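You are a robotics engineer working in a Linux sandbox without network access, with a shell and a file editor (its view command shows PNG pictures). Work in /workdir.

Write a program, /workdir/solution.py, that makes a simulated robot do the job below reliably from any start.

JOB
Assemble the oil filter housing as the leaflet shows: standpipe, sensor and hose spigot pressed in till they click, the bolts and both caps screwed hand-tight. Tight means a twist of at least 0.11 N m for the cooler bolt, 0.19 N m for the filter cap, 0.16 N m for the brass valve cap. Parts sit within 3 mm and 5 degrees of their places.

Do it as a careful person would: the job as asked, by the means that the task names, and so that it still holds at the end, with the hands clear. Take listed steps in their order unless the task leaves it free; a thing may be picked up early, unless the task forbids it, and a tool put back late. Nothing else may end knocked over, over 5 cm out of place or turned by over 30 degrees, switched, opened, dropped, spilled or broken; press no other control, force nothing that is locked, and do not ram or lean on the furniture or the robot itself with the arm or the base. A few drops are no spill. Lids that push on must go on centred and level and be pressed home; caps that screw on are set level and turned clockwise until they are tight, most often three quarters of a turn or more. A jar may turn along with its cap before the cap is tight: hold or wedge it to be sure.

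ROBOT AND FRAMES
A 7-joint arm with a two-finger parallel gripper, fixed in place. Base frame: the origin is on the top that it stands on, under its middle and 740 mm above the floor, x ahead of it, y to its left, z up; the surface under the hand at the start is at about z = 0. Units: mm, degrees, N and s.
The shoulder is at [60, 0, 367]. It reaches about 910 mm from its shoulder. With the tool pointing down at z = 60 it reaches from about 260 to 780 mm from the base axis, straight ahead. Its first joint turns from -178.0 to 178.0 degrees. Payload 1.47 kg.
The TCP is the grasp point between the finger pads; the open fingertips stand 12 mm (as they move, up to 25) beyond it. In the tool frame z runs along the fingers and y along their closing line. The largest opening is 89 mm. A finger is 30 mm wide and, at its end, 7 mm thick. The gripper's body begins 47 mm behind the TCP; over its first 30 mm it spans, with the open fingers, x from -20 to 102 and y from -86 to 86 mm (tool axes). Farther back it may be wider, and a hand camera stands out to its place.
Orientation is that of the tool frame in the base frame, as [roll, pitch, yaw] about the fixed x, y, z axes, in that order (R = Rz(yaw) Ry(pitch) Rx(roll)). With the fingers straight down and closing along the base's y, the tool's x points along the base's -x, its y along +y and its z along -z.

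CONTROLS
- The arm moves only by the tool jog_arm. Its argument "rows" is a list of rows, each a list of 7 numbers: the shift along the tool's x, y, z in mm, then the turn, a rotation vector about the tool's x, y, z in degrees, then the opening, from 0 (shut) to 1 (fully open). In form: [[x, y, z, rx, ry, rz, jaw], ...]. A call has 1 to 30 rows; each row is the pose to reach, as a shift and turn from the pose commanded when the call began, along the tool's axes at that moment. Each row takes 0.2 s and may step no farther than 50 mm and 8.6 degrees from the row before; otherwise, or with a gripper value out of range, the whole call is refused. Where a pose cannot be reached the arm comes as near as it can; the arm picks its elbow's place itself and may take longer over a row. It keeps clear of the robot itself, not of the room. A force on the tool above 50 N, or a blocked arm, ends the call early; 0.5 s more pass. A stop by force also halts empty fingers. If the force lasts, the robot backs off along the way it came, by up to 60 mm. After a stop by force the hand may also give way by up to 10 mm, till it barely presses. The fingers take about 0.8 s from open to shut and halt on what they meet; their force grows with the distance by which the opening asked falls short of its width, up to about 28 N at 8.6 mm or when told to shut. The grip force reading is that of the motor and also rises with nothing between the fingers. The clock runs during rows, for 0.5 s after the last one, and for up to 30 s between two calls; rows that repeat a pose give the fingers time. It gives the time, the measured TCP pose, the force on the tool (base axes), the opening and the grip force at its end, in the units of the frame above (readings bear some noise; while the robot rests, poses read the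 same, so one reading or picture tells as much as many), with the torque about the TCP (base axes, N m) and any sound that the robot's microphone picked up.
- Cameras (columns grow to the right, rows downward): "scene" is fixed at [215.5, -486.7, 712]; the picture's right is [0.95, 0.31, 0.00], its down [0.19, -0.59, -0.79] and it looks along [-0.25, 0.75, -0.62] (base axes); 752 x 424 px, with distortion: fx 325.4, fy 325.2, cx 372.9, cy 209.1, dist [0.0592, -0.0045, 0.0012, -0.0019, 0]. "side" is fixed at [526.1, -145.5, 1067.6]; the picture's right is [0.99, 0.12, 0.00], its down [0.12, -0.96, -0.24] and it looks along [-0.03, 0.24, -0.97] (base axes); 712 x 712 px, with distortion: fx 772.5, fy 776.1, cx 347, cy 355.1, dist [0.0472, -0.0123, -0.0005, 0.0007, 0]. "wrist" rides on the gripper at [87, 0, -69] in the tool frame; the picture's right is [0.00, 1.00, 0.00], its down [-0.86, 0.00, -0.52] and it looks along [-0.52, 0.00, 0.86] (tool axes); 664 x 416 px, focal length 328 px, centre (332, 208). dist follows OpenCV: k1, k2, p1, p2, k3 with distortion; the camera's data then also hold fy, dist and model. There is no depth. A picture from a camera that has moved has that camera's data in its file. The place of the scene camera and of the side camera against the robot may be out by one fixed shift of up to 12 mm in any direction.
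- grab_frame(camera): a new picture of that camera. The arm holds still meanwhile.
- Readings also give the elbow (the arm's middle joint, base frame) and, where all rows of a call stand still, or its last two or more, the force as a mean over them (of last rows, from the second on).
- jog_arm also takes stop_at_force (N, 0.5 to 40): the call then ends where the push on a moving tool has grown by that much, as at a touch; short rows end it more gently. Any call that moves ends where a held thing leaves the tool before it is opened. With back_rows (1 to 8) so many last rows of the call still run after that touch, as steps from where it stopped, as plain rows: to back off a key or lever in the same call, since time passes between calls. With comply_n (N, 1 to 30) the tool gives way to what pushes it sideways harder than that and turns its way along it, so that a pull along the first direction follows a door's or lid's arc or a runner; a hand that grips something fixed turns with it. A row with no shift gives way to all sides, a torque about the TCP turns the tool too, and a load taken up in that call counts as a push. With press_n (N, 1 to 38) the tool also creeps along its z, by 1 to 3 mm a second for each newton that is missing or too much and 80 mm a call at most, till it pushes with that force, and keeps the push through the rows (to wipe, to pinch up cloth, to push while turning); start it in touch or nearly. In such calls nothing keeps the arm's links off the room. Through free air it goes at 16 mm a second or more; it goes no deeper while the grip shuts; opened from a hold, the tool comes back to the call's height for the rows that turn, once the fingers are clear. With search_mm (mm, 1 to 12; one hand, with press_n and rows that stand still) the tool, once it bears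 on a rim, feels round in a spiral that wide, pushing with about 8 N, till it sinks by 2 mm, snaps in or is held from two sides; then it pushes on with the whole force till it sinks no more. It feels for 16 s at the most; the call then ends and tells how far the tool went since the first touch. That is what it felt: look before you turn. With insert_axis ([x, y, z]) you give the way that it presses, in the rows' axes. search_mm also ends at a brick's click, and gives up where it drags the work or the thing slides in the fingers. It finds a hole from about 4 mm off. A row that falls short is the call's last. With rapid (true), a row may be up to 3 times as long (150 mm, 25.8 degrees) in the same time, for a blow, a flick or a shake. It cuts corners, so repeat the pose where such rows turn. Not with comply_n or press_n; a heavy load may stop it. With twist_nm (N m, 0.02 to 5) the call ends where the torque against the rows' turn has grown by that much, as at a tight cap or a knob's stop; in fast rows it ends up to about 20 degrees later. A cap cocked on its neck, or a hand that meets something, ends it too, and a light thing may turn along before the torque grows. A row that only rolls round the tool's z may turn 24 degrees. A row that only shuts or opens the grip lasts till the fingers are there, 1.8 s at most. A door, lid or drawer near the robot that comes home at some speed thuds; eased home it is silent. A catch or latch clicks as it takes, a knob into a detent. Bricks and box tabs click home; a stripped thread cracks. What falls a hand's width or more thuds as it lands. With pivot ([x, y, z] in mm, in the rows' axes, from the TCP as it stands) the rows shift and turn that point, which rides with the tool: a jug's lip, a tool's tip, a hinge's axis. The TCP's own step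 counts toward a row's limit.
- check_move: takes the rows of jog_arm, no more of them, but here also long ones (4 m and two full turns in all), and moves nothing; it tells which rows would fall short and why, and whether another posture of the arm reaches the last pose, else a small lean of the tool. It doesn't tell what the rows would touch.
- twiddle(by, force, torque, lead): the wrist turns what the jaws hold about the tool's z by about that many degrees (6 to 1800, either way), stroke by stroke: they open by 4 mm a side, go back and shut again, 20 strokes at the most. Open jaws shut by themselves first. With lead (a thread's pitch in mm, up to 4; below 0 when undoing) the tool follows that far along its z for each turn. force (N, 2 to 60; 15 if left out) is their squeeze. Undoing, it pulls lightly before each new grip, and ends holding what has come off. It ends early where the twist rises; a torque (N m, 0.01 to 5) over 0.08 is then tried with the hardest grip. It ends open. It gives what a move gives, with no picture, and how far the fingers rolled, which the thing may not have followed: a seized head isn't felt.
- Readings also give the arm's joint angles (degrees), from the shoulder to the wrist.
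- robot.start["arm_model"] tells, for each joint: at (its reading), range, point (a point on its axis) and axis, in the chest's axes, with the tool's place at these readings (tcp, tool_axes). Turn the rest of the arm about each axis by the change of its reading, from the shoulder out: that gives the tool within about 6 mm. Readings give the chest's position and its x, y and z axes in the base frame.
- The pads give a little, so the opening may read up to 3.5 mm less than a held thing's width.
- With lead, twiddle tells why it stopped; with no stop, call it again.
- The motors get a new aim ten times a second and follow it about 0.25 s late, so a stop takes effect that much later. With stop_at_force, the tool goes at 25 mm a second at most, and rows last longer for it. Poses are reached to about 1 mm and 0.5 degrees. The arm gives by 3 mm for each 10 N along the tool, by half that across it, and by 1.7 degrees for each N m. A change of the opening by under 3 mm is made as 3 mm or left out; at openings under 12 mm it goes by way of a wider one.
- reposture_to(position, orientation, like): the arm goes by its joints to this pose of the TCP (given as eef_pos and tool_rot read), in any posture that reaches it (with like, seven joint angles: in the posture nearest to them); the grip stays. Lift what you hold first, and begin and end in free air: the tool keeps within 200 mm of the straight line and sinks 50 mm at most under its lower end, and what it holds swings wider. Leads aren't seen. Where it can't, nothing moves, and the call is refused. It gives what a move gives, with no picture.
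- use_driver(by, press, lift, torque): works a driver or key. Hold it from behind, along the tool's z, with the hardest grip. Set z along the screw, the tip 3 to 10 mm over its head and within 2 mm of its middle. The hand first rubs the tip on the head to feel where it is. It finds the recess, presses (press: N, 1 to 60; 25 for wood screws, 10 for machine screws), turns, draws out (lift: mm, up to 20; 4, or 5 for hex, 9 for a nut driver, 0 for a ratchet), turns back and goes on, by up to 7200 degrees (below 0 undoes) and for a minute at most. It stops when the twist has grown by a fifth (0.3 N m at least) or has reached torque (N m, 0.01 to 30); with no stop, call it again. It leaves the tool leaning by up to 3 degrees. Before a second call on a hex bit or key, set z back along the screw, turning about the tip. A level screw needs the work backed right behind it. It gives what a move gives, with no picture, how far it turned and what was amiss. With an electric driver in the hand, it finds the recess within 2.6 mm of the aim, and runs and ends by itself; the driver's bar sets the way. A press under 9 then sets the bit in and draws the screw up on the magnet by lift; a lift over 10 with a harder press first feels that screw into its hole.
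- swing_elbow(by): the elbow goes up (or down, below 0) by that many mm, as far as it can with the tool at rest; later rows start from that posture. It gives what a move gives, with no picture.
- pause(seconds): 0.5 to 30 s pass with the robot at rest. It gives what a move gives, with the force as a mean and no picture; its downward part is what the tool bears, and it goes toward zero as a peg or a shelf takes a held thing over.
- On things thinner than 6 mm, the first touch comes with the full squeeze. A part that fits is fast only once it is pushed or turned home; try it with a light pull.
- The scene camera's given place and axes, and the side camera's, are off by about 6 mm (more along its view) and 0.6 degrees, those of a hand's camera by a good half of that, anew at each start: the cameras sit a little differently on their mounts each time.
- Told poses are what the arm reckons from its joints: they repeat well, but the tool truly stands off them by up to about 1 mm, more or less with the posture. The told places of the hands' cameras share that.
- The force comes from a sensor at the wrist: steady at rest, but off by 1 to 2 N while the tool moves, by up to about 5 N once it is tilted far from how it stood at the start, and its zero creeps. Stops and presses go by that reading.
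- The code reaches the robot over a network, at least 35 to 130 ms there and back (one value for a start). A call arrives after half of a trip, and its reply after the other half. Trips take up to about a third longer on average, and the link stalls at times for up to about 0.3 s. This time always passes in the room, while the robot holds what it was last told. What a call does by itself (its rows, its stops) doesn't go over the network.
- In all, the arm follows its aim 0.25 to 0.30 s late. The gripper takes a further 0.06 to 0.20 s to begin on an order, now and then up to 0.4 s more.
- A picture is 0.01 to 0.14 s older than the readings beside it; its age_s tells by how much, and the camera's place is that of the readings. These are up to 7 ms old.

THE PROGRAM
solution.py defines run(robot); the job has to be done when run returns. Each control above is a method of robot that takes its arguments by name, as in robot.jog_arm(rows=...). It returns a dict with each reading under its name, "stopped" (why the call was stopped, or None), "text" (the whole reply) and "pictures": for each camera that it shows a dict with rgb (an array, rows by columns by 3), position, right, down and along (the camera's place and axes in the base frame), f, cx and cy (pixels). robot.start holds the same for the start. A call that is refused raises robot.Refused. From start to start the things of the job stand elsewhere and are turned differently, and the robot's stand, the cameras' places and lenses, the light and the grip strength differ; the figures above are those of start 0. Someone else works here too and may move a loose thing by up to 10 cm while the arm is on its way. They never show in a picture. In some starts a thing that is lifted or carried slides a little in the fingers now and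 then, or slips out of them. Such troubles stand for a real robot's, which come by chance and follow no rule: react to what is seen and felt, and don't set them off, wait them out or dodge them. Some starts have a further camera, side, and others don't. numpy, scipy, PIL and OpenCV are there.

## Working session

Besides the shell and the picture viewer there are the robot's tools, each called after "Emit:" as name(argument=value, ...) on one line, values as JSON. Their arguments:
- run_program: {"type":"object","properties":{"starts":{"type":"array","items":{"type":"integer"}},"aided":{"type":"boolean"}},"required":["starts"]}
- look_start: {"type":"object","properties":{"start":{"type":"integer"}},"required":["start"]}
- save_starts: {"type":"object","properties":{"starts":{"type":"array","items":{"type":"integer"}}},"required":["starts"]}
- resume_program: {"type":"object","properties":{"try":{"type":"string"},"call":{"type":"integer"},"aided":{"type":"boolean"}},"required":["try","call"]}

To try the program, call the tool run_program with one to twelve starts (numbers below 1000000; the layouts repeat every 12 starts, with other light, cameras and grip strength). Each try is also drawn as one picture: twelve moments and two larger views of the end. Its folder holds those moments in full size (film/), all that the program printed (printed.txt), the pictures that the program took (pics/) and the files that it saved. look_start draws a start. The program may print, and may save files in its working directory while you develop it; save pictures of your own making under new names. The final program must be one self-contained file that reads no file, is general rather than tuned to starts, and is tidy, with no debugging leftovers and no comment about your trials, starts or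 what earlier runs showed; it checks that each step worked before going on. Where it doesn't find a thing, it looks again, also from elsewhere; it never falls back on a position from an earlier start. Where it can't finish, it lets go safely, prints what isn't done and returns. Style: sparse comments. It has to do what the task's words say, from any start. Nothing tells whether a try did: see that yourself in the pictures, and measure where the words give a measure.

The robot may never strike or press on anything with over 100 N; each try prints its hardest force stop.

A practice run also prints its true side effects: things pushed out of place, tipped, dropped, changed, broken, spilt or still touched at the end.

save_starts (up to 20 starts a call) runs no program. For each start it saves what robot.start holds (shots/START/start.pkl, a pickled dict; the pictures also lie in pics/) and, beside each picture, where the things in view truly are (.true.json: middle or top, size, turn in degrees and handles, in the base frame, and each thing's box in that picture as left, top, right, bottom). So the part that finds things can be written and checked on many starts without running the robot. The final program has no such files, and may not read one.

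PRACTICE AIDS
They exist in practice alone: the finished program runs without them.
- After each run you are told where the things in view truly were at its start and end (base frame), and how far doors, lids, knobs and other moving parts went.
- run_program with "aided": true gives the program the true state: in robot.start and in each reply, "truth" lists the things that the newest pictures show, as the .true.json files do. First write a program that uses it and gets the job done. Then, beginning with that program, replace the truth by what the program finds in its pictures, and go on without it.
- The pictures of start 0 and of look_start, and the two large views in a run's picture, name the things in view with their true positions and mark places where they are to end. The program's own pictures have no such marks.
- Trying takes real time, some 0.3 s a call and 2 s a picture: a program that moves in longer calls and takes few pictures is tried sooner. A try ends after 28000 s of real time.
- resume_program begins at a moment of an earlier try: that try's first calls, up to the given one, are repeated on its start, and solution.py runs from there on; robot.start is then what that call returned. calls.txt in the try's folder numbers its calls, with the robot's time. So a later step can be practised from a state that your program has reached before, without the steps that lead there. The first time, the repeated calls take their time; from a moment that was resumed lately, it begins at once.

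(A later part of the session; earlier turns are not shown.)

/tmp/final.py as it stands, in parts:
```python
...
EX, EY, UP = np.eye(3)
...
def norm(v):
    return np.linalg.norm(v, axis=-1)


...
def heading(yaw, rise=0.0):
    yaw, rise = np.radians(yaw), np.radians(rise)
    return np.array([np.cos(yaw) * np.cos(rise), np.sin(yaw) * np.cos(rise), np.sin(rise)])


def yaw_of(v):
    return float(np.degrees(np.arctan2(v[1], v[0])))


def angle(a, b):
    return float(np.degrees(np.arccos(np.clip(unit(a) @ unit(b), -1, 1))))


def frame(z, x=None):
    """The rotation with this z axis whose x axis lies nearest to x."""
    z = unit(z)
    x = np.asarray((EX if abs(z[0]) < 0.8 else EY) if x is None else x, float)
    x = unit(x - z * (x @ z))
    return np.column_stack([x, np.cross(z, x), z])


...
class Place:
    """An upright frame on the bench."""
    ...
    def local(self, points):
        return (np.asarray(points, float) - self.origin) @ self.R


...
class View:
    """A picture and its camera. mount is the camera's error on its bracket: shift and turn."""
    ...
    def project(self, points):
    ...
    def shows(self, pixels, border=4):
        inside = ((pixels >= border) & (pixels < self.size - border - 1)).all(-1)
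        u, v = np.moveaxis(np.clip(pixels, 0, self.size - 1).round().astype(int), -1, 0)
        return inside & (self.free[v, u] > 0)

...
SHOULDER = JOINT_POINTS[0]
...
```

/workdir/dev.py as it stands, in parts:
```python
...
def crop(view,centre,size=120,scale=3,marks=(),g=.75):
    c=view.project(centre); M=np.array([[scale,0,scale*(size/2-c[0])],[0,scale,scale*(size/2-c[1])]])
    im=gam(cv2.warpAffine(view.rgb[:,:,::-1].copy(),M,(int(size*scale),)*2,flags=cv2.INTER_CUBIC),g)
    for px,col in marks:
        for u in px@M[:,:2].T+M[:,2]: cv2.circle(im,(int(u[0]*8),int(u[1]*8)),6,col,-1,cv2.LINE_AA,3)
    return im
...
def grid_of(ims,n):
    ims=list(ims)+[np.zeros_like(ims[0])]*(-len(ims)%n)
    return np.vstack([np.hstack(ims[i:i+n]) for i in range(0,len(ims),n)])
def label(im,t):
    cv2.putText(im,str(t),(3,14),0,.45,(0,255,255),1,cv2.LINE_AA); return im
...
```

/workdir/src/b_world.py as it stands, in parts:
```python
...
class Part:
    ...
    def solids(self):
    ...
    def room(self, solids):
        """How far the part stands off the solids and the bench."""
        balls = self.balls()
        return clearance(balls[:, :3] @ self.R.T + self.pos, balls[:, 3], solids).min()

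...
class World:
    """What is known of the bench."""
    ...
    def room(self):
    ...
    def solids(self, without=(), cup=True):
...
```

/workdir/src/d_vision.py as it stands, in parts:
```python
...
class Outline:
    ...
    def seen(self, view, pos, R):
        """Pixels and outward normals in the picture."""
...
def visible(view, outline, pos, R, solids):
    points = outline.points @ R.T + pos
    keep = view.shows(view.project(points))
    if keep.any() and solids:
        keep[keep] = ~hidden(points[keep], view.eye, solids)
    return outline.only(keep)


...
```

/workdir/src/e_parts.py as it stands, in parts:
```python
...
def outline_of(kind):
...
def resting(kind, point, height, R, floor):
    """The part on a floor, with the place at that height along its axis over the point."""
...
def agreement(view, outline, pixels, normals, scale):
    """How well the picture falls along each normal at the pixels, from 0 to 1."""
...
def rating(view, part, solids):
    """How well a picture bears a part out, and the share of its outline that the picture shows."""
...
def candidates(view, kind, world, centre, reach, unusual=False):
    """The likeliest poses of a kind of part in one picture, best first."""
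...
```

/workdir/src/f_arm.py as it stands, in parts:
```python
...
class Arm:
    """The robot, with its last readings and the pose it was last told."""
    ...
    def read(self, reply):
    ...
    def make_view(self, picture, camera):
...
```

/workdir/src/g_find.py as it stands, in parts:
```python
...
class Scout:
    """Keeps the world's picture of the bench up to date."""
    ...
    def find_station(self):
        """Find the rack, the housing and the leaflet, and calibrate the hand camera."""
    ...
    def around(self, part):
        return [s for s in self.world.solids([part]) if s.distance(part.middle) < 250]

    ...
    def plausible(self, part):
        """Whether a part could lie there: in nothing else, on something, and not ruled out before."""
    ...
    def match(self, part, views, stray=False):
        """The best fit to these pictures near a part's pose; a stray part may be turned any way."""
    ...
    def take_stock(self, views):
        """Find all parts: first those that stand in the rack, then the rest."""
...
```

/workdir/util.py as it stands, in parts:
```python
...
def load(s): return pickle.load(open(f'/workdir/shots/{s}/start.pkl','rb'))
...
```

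Emit:
save_starts(starts=[120,131])

```text
shots/120: start.pkl, pics/000_scene.true.json, pics/000_wrist.true.json, pics/000_side.true.json
shots/131: start.pkl, pics/000_scene.true.json, pics/000_wrist.true.json, pics/000_side.true.json
```

```bash
cd /workdir && export OMP_NUM_THREADS=1 && python3 - <<'E'
import cv2,glob,numpy as np
fs=sorted(glob.glob('runs/034_start131/film/*'))
ims=[cv2.imread(f) for f in fs]; print(ims[0].shape)
h,w=ims[0].shape[:2]
out=[cv2.resize(i[int(h*.45):,:int(w*.6)],None,fx=1.0,fy=1.0,interpolation=cv2.INTER_CUBIC) for i in ims]
for o,f in zip(out,fs): cv2.putText(o,f[-12:-4],(3,14),0,.5,(0,255,255),1)
cv2.imwrite('v/f131.png',np.vstack([np.hstack(out[i:i+3]) for i in range(0,12,3)]))
E
awk '{k=$4; if(k!=p){printf "%s@%s(%s) ",k,$1,$2}; p=k}' runs/034_start131/calls.txt | tr ' ' '\n' | grep -E '^(jog|twid)' | tr '\n' ' ' | sed 's/jog_arm/j/g; s/twiddle/T/g' | cut -c1-2500; echo; cat runs/034_start131/printed.txt | head -3
```

```text
(400, 640, 3)
j@122(249.9) j@125(253.9) j@127(255.9) j@135(267.7) j@144(280.6) j@174(325.3) j@176(329.3) j@178(331.6) j@187(345.9) j@196(358.9) j@228(406.2) j@231(411.5) j@233(413.6) j@242(428.4) j@251(441.4) j@280(484.6) j@283(488.3) j@285(489.9) j@294(504.4) j@303(517.7) j@331(563.8) j@334(568.3) j@336(570.0) j@345(585.1) j@354(598.9) j@377(635.3) j@380(640.9) j@382(642.5) j@391(659.3) j@402(677.2) j@404(680.4) j@406(682.0) j@417(699.0) j@427(718.4) j@429(720.4) j@437(732.4) j@446(746.8) T@450(771.9) j@451(773.0) T@452(800.2) j@453(801.2) T@454(828.7) j@455(829.8) T@456(856.9) j@457(858.0) T@458(885.1) j@459(886.2) T@460(920.2) j@461(921.7) j@471(939.3) j@473(941.0) j@484(962.5) j@497(986.2) j@499(988.1) j@501(989.8) j@509(1003.5) j@521(1024.8) j@523(1026.9) j@525(1028.7) j@548(1067.7) j@551(1072.9) j@553(1075.1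) j@563(1092.0) j@573(1108.5) T@577(1134.0) j@578(1135.0) T@579(1162.5) j@580(1163.5) T@581(1191.0) j@582(1192.0) T@583(1219.8) j@584(1220.9) T@585(1248.4) j@586(1249.5) T@587(1284.2) j@588(1285.7) j@598(1304.8) j@600(1306.5) j@611(1327.0) j@624(1349.9) j@626(1352.6) j@628(1354.2) j@638(1370.5) j@648(1388.0) T@652(1413.1) j@653(1414.1) T@654(1441.3) j@655(1442.4) T@656(1469.5) j@657(1470.6) T@658(1497.8) j@659(1498.9) T@660(1526.1) j@661(1527.1) T@662(1554.0) j@663(1555.1) T@664(1575.4) j@665(1576.9) j@675(1593.4) j@677(1595.1) j@1001(2250.7) j@1003(2253.5) j@1005(2255.7) j@1453(3113.2) j@1456(3119.0) j@1458(3121.4) j@2099(4367.4) j@2101(4370.9) j@2103(4372.5) j@2473(5070.3) j@2476(5074.9) j@2478(5076.6) j@2487(5093.3) j@2497(5110.6) j@3388(6749.0) j@3392(6757.6) j@3394(6759.2) j@3409(6786.3) j@3411(6788.4) j@3413(6790.1) j@3429(6817.2) j@3431(6820.3) j@3433(6822.6) j@4085(8080.5) j@4088(8086.1) j@4090(8087.7) j@4304(8491.3) j@4309(8500.4) j@4311(8502.1) j@4313(8503.9) j@4315(8506.0) j@4730(9278.2) j@4732(9281.3) j@4744(9298.4) j@4747(9303.1) j@4749(9305.1) 

bolt: no bolt was found
bolt: no bolt was found
bolt: no bolt was found
```

View /workdir/v/f131.png

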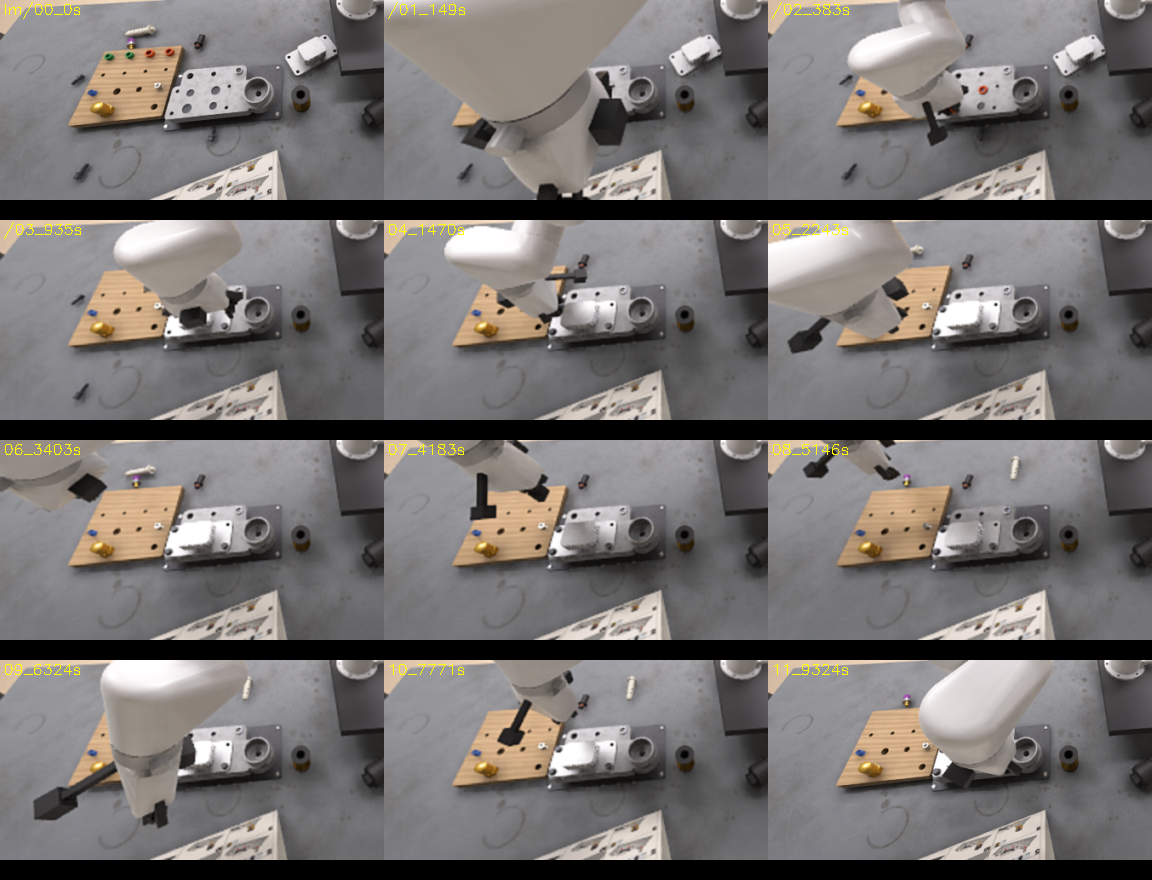

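```bash
cd /workdir && export OMP_NUM_THREADS=1 && cat > t_pics.py <<'E'
exec(open('/workdir/dev.py').read())
def pics_of(run, lo=0, hi=10**9, mount=None):
    for f in sorted(glob.glob(f'/workdir/runs/{run}/pics/*_wrist.json'), key=lambda f:int(os.path.basename(f).split('_')[0])):
        n=int(os.path.basename(f).split('_')[0])
        if lo<=n<=hi:
            d=json.load(open(f)); d['rgb']=cv2.imread(f[:-4]+'png')[:,:,::-1].copy()
            v=View(d,mount); v.n=n; v.pic=d; yield v
E
python3 - <<'E'
exec(open('/workdir/t_pics.py').read())
p=np.array([369,186,17.])
ims=[]
for v in pics_of('034_start131',0,400):
    if v.shows(v.project(p),10) and norm(v.eye-p)<420:
        ims.append(label(crop(v,p,110,2),f'{v.n} d{norm(v.eye-p):.0f}'))
print(len(ims))
cv2.imwrite('v/a.png',grid_of(ims[:30],6))
E
ls runs/034_start131/pics | grep png | head -12 | tr '\n' ' '; grep -n grab runs/034_start131/calls.txt | head -70 | awk '{printf "%s ",$1}' | sed 's/[0-9]*://g'
```

```text
26
000_scene.png 000_side.png 000_wrist.png 003_wrist.png 007_wrist.png 010_wrist.png 013_wrist.png 017_wrist.png 020_wrist.png 022_wrist.png 024_wrist.png 027_wrist.png 3 6 8 11 14 16 18 20 22 24 26 28 30 33 37 39 42 45 48 51 54 57 61 65 70 73 76 78 82 85 90 92 94 98 100 102 104 106 109 111 113 116 119 121 126 171 173 177 225 227 232 279 284 328 330 335 365 367 370 373 376 381 399 401 405 428 472 493 496 500 
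```

View /workdir/v/a.png

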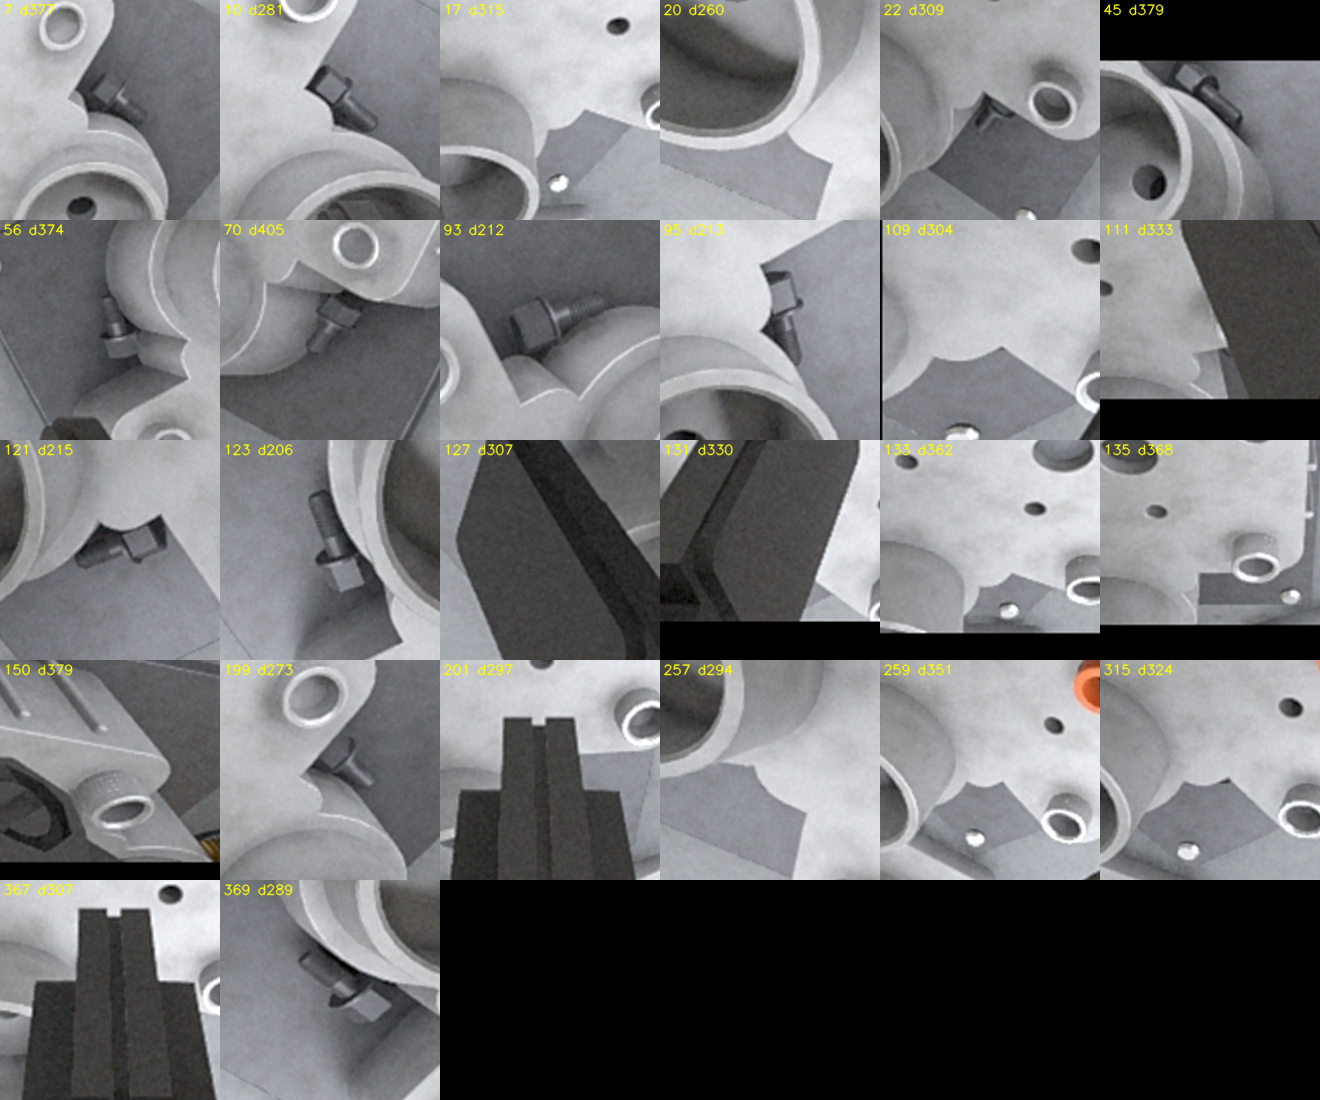

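```bash
cd /workdir && export OMP_NUM_THREADS=1 && sed -n '/^def housing_solids/,/^class /p;/    def housing_solids/,/^    def [a-z_]*(self.*:$/p' src/b_world.py | head -50; sed -n '/    def room/,/^$/p;/    def balls/,/^$/p;/    def floor/,/^$/p' src/b_world.py; cat > t_replay.py <<'E'
exec(open('/workdir/t_pics.py').read())
def station(run, start):
    """Replay find_station from the saved pictures."""
    pics=list(pics_of(run,1,140))
    class R: pass
    arm=Arm.__new__(Arm); arm.mount=np.zeros(6); arm.gap=88.8; arm.reply={}
    arm.robot=R(); arm.robot.start=pickle.load(open(f'/workdir/shots/{start}/start.pkl','rb'))
    it=iter(pics)
    def look(*a,**k):
        p=next(it); v=arm.make_view(p.pic,'wrist'); v.n=p.n; return v
    arm.look=look; arm.rng=np.random.default_rng(1)
    w=World(); arm.world=w; sc=Scout(arm,w); views=sc.find_station()
    return arm,w,sc,views
E
python3 - <<'E'
exec(open('/workdir/t_replay.py').read())
arm,w,sc,views=station('034_start131',131)
pickle.dump((arm.mount,w.housing.origin,w.housing.yaw,w.rack.origin,w.rack.yaw,w.leaflet.origin,w.leaflet.yaw),open('v/st131.pkl','wb'))
sc.take_stock(views)
E
```

```text
    def housing_solids(self, cup=True):
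        h = self.housing
        out = [block(h, (-203, -98, 0), (97, 58, LEDGE), 6),
               block(h, (-124, -42, 0), (81, 42, DECK), 10),
               block(h, (-108, -89, 0), (63, -20, DECK), 12),
               pillar(h, BORE, 39, 0, DECK),
               pillar(h, BOSS, 10.5, DECK, BOSS_TOP)]
        out += [pillar(h, xy, 5.5, LEDGE, 12) for xy in itertools.product((-193, 87), (-88, 48))]
        if cup and any(p.lying and norm(h.local(p.middle)[:2] - BORE) < 25 for p in self.parts):
            walls = [Place(h.at((*BORE, 0)), yaw) for yaw in range(0, 360, 30)]
            return out + [block(wall, (29.5, -8.8, DECK), (33, 8.8, RIM)) for wall in walls]
        return out + [pillar(h, BORE, 33.5, DECK, RIM)] * cup

    def room(self):
    def room(self, solids):
        """How far the part stands off the solids and the bench."""
        balls = self.balls()
        return clearance(balls[:, :3] @ self.R.T + self.pos, balls[:, 3], solids).min()

    def balls(self):
        """Balls that stand for the part while it is carried: x, y, z, radius in its own frame."""
        if self.kind == "cooler":
            return np.array([(x, y, 4.5, 4.5) for x in np.linspace(-74, 74, 11) for y in np.linspace(-36, 36, 6)])
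        out = []
        for s in Part(self.kind, (0, 0, 0), np.eye(3)).solids():
            r, z, h = s.half[0], s.centre[2], s.half[2]
            size = min(r, h, 6.0)
            for level in np.linspace(z - h + size, z + h - size, int(np.ceil(h / size / 1.5))):
                around = ring(10 if r > 12 else 6) * (r - size) if r > size + 0.5 else np.zeros((1, 3))
                out += [(x, y, level, size) for x, y, _ in around]
        return np.array(out)

    def room(self):
        out = list(STAND)
        if self.housing is None:
            return out
        out.append(block(self.housing, (-2000, 440, -100), (2000, 900, 2000)))
        if self.leaflet is None:
            return out + [block(self.housing, (-400, 130, 0), (260, 440, 150)),
                          block(self.housing, (-400, 180, 0), (260, 440, 310))]
        R = self.leaflet.R @ turn(-EX * LEAFLET_LEAN)
        w, h = LEAFLET[0] / 2 + 5, LEAFLET[1] / 2
        return out + [Solid(self.leaflet.origin + R @ (0, 6, h), R, (w, 10, h + 4)),
                      block(self.leaflet, (-w, 55, 0), (w, 215, 150))]

    def floor(self, point):
        """The height of the fixed surface under a point."""
        tops = [0.0]
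        fixed = self.housing_solids(False)[:4] + [block(self.rack, (-27, -27, 0), (189, 183, RACK_TOP))]
        for s in fixed + [s for cooler in self.fitted("cooler") for s in cooler.solids()]:
            if s.distance(np.array([point[0], point[1], s.centre[2]])) < 0:
                tops.append(s.centre[2] + s.half[2])
        return max(tops)
leaflet score 0.64
calibration [-3.05  2.47  2.55 -0.06  0.13 -0.11 -2.88 -1.59  0.39  0.09] 5 0.29 0.2
calibration [-3.07  2.44  2.56 -0.06  0.14 -0.12 -0.    0.    0.39  0.01] 5 0.29 0.2
station [504.64 233.46   0.  ] 0.1302428583088284
found orange seal 0.87 5 [627.73  77.68  33.01] 
found orange seal 0.86 5 [681.77  77.68  33.01] 
found green seal 0.91 2 [735.55  77.6   33.  ] 
found green seal 0.91 1 [789.53  77.35  33.  ] 
found piston 0.92 5 [627.91 181.98  35.  ] 
found spring 0.84 2 [789.05 182.01  30.5 ] 
found brass cap 0.87 3 [735.59 233.89  48.  ] 
found spigot 0.94 5 [558.72  36.86  11.89] 
found bolt 0.87 5 [473.75 312.97   8.56] 
found cooler 0.93 1 [204.84 109.34  23.5 ] 
examined standpipe 0.86 0.93 [745.79 -18.27  12.86]
found standpipe 0.93 2 [745.79 -18.27  12.86] 
found bolt 0.84 2 [863.76 128.51   8.62] 
examined bolt 0.84 0.88 [750.66 356.13   8.09]
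found bolt 0.88 2 [750.66 356.13   8.09] 
examined sensor 0.8 0.89 [759.96  25.79  11.26]
found sensor 0.89 2 [759.96  25.79  11.26] 
found filter 0.85 2 [247.95 255.61  36.  ] 
examined filter cap 0.87 0.84 [ 52.25 307.03  30.66]
found filter cap 0.84 2 [ 52.25 307.03  30.66] 
examined bolt 0.69 0.0 [ 21.96 274.08   8.2 ]
examined bolt 0.66 0.0 [770.66 264.88   8.2 ]
examined bolt 0.66 0.0 [368.37 186.33  16.65]
examined bolt 0.64 0.0 [ -5.85 324.21   8.2 ]
examined bolt 0.63 0.0 [585.76 189.77  16.17]
examined bolt 0.62 0.0 [ -1.88 309.33   8.2 ]
examined bolt 0.6 0.48 [187.24 -12.96   8.35]
examined bolt 0.58 0.0 [381.23 178.61  16.2 ]
examined bolt 0.58 0.0 [183.67 150.4    7.71]Traceback (most recent call last):
  File "<stdin>", line 4, in <module>
  File "/workdir/src/g_find.py", line 251, in take_stock
    self.survey(list(NEEDED), views)
    ~~~~~~~~~~~^^^^^^^^^^^^^^^^^^^^^
  File "/workdir/src/g_find.py", line 284, in survey
    close = self.examine(best)
  File "/workdir/src/g_find.py", line 119, in examine
    views.append(self.look(part.middle, 205 + part.radius, (25, 10, 38), avoid=views, upper=part.radius + 3,
                 ~~~~~~~~~^^^^^^^^^^^^^^^^^^^^^^^^^^^^^^^^^^^^^^^^^^^^^^^^^^^^^^^^^^^^^^^^^^^^^^^^^^^^^^^^^^
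                           prefer=lambda axes: 2.5 * (across @ across * 0.42 - abs(axes[:, 2] @ across))))
                           ^^^^^^^^^^^^^^^^^^^^^^^^^^^^^^^^^^^^^^^^^^^^^^^^^^^^^^^^^^^^^^^^^^^^^^^^^^^^^^
  File "<string>", line 10, in look
StopIteration
```

```bash
cd /workdir && export OMP_NUM_THREADS=1 && cat > t_131.py <<'E'
exec(open('/workdir/t_replay.py').read())
m,ho,hy,ro,ry,lo,ly=pickle.load(open('v/st131.pkl','rb'))
w=World(); w.housing,w.rack,w.leaflet=Place(ho,hy),Place(ro,ry),Place(lo,ly)
arm=Arm.__new__(Arm); arm.mount=m; arm.gap=88.8; arm.reply={}; arm.look=None
sc=Scout(arm,w)
V={}
for p in pics_of('034_start131',0,400):
    V[p.n]=arm.make_view(p.pic,'wrist'); V[p.n].n=p.n
E
python3 - <<'E'
exec(open('/workdir/t_131.py').read())
P=np.array([369,186,17.]); ims=[]
print('local',w.housing.local(P))
for n in (7,10,22,45,56,70,93,95,121,123,199,369):
    c=[p for p in candidates(V[n],'bolt',w,w.housing.origin,640) if norm(p.middle-P)<25]
    print(n,[(round(p.score,2),(p.middle-P).round(1).tolist(),round(yaw_of(p.axis)),round(p.room(w.solids(cup=False)),1)) for p in c])
for ns in ((93,95),(121,123),(93,95,121,123)):
    vs=[V[n] for n in ns]
    g=resting('bolt',P,15,frame(heading(0,0),UP),8)
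    best=max((sc.match(resting('bolt',P,15,frame(heading(y,0),UP),8),vs) for y in (-30,0,30)),key=lambda p:p.score)
    print(ns,round(best.score,2),best.middle-P,yaw_of(best.axis),90-angle(best.axis,UP),'room',best.room(w.solids(cup=False)),sc.plausible(best),[np.round(rating(v,best,sc.around(best)),2) for v in vs])
for n in (10,93,95,121,123,369):
    v=V[n]; o=outline_of('bolt')(v,best.pos,best.R); o2=visible(v,o,best.pos,best.R,sc.around(best))
    px,nn=o.seen(v,best.pos,best.R); px2,nn2=o2.seen(v,best.pos,best.R)
    ag=agreement(v,o2,px2+np.array([-1.,0,1])[:,None,None]*nn2,nn2,1).max(0)
    ims.append(label(crop(v,P,90,4.5,[(px,(255,0,0)),(px2[ag>.5],(0,255,0)),(px2[ag<=.5],(0,0,255))]),f'{n} {rating(v,best,sc.around(best))[0]:.2f}'))
cv2.imwrite('v/a.png',grid_of(ims,3))
E
```

```text
local [-135.74  -47.15   17.  ]
7 [(0.53, [16.9, -12.1, -0.9], 103, np.float64(-0.1))]
10 [(0.78, [-1.7, -1.2, -0.9], -9, np.float64(-0.1)), (0.73, [-0.0, -0.6, -0.8], -14, np.float64(-0.0))]
22 [(0.6, [-14.9, 6.6, -0.8], 164, np.float64(-5.6))]
45 [(0.74, [0.6, 0.2, -0.7], -14, np.float64(0.1)), (0.51, [-14.3, 6.2, -0.7], -14, np.float64(-3.9))]
56 [(0.7, [15.5, 4.4, -0.7], 63, np.float64(-12.5)), (0.5, [7.9, 10.1, -1.0], 34, np.float64(-10.4))]
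70 [(0.7, [12.4, -7.9, -0.9], 119, np.float64(-0.1))]
93 [(0.61, [15.8, 1.9, -0.8], 92, np.float64(-9.8))]
95 [(0.68, [-1.3, -0.8, -0.9], -8, np.float64(-0.1)), (0.4, [-16.9, 5.0, -0.8], 4, np.float64(-4.6))]
121 [(0.83, [-1.2, -0.8, -0.8], -7, np.float64(0.0)), (0.83, [-1.2, -0.8, -0.8], -7, np.float64(0.0))]
123 [(0.76, [-1.0, -0.8, -1.0], -8, np.float64(-0.2))]
199 [(0.65, [-7.8, 8.4, -0.8], 171, np.float64(-8.1))]
369 [(0.5, [22.5, -2.5, -0.7], -3, np.float64(-9.8))]
(93, 95) 0.72 [-3.67  6.55 -0.8 ] 24.347226935237167 -0.0013239017046657864 room -6.733333642024924 False [array([0.72, 0.72]), array([0.59, 0.34])]
(121, 123) 0.8 [-1.15 -0.82 -0.88] -7.347188333042967 1.264741949632949 room 0.015898237236479318 True [array([0.83, 0.74]), array([0.77, 0.85])]
(93, 95, 121, 123) 0.76 [-0.9  -0.66 -0.31] -8.927277643981933 -5.8855458834323 room 0.0835893389520681 True [array([0.69, 1.  ]), array([0.75, 0.65]), array([0.85, 0.8 ]), array([0.77, 0.81])]
```

View /workdir/v/a.png

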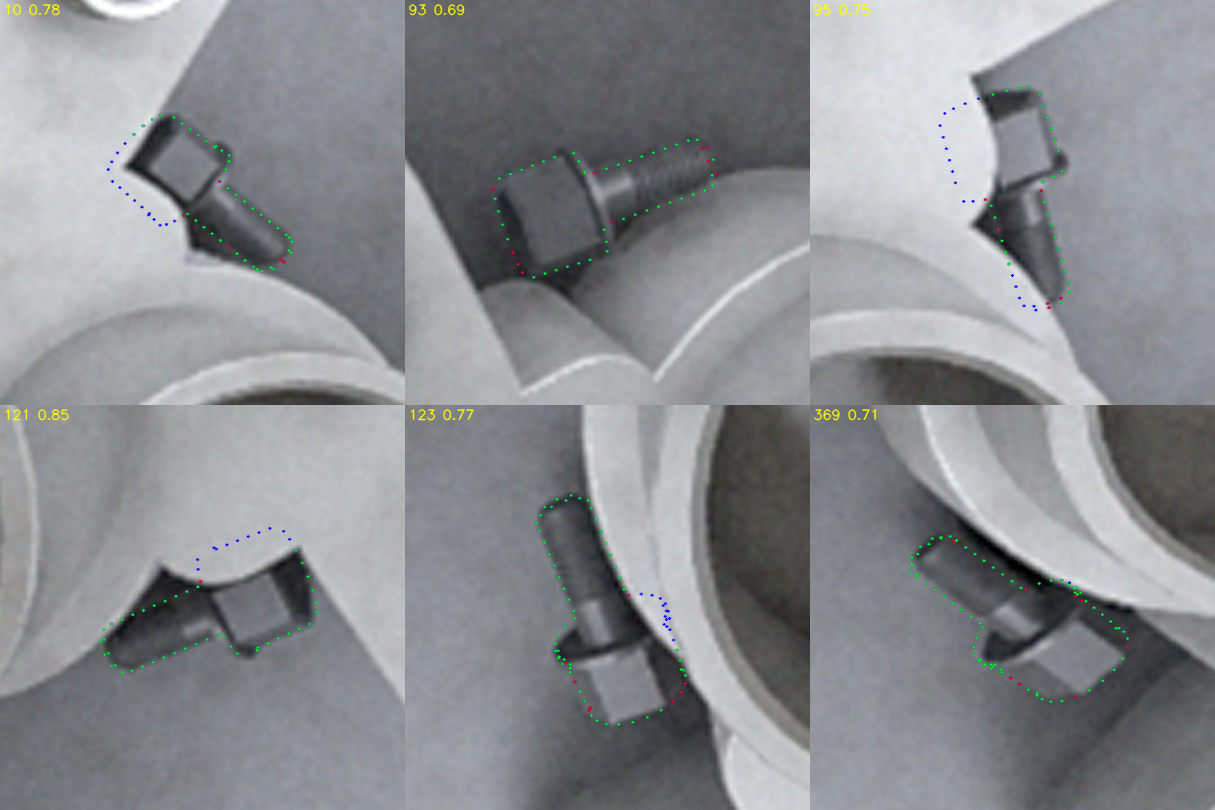

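```bash
cd /workdir && export OMP_NUM_THREADS=1 && sed -n 664,712p runs/034_start131/calls.txt | awk '{printf "%s:%s:%s ",$1,$2,substr($4,1,4)}'; echo; python3 - <<'E'
exec(open('/workdir/t_pics.py').read())
m=pickle.load(open('v/st131.pkl','rb'))[0]
p=np.array([369,186,17.])
ims=[]
for v in pics_of('034_start131',400,1400,m):
    if v.shows(v.project(p),10) and norm(v.eye-p)<400 and v.eye[1]<215:
        ims.append(label(crop(v,p,150,1.45),f'{v.n} d{norm(v.eye-p):.0f}'))
print(len(ims))
cv2.imwrite('v/a.png',grid_of(ims[:24],6))
E
ls runs/034_start131/pics | grep png | sort -n | awk -F_ '$1>650 && $1<900{printf "%s ",$1}'
```

```text
664:1575.4:twid 665:1576.9:jog_ 666:1578.2:jog_ 667:1579.8:jog_ 668:1583.3:jog_ 669:1584.4:jog_ 670:1585.5:jog_ 671:1586.5:jog_ 672:1589.1:jog_ 673:1590.8:repo 674:1592.6:repo 675:1593.4:jog_ 676:1593.5:grab 677:1595.1:jog_ 678:1598.2:jog_ 679:1600.7:jog_ 680:1601.9:jog_ 681:1603.2:jog_ 682:1609.1:jog_ 683:1610.2:jog_ 684:1611.3:jog_ 685:1612.4:jog_ 686:1614.1:repo 687:1614.2:grab 688:1616.7:repo 689:1616.8:grab 690:1619.5:repo 691:1619.6:grab 692:1622.5:repo 693:1622.7:grab 694:1625.3:repo 695:1625.4:grab 696:1631.0:repo 697:1631.1:grab 698:1634.0:repo 699:1634.2:grab 700:1639.8:repo 701:1639.9:grab 702:1642.8:repo 703:1642.9:grab 704:1648.1:repo 705:1648.2:grab 706:1651.0:repo 707:1651.1:grab 708:1653.9:repo 709:1654.0:grab 710:1658.9:repo 711:1659.0:grab 712:1661.4:repo 
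49
652 673 677 681 733 744 746 748 750 752 754 756 759 761 763 765 767 769 771 773 775 777 779 782 784 786 789 792 795 798 800 804 810 814 817 819 822 826 829 831 834 837 839 842 844 847 851 856 858 863 867 869 871 873 875 877 879 882 884 887 890 892 894 897 
```

View /workdir/v/a.png

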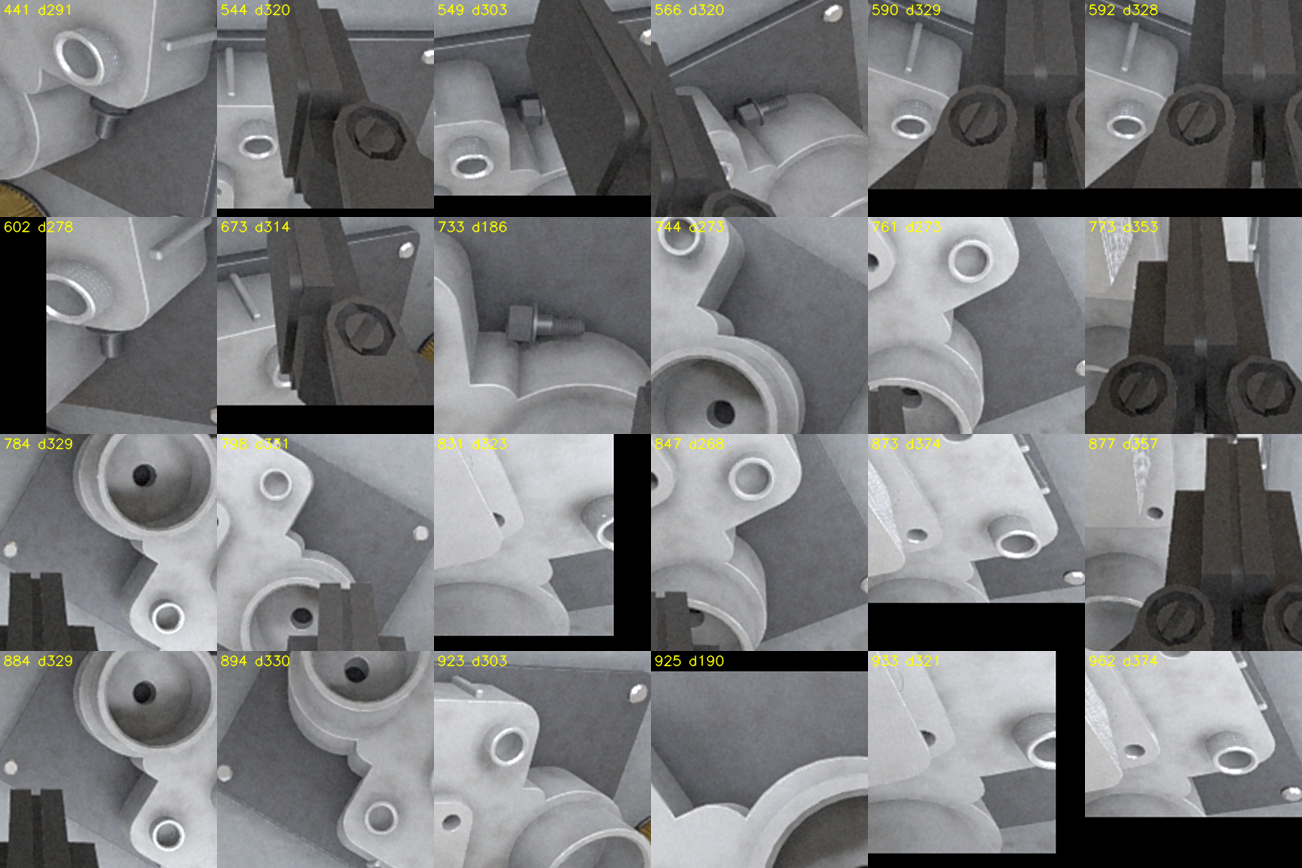

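```bash
cd /workdir && export OMP_NUM_THREADS=1 && python3 - <<'E'
exec(open('/workdir/t_pics.py').read())
ims=[label(gam(cv2.imread(f'runs/034_start131/pics/{n:03d}_wrist.png'),.75),n) for n in (733,744,761,784,894,798)]
cv2.imwrite('v/a.png',grid_of(ims,2))
E
timeout 200 python3 - <<'E' 2>&1 | tail -32
exec(open('/workdir/t_replay.py').read())
arm,w,sc,views=station('034_start120',120)
pickle.dump((arm.mount,w.housing.origin,w.housing.yaw,w.rack.origin,w.rack.yaw,w.leaflet.origin,w.leaflet.yaw),open('v/st120.pkl','wb'))
best=[]
for p in pics_of('034_start120',20,110):
    v=arm.make_view(p.pic,'wrist')
    for c in candidates(v,'spigot',w,w.housing.origin,640)[:1]:
        if c.score>.75: print(p.n,round(c.score,2),c.middle,yaw_of(c.axis)); best.append(c)
b=max(best,key=lambda c:c.score); pickle.dump((b.pos,b.R),open('v/sp120.pkl','wb'))
print('rack local',w.rack.local(b.middle),'dist',norm((b.middle-SHOULDER)[:2]))
E
```

```text
leaflet score 0.64
calibration [-2.81 -4.18 -4.28 -0.17  0.25  0.03  4.4  -0.55 -0.41 -0.02] 5 0.27 0.13
calibration [-3.03 -4.3  -4.3  -0.2   0.3   0.05 -0.01 -0.   -0.43 -0.01] 5 0.27 0.13
station [455.17 185.35   0.  ] 0.17597732536044344
24 0.86 [817.27 335.02  11.73] 113.88152443996655
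27 0.83 [817.17 333.55  11.87] 114.0929621864325
31 0.9 [817.1  333.83  11.64] 114.84525080093493
rack local [197.36 195.85  11.64] dist 827.4332690990758
```

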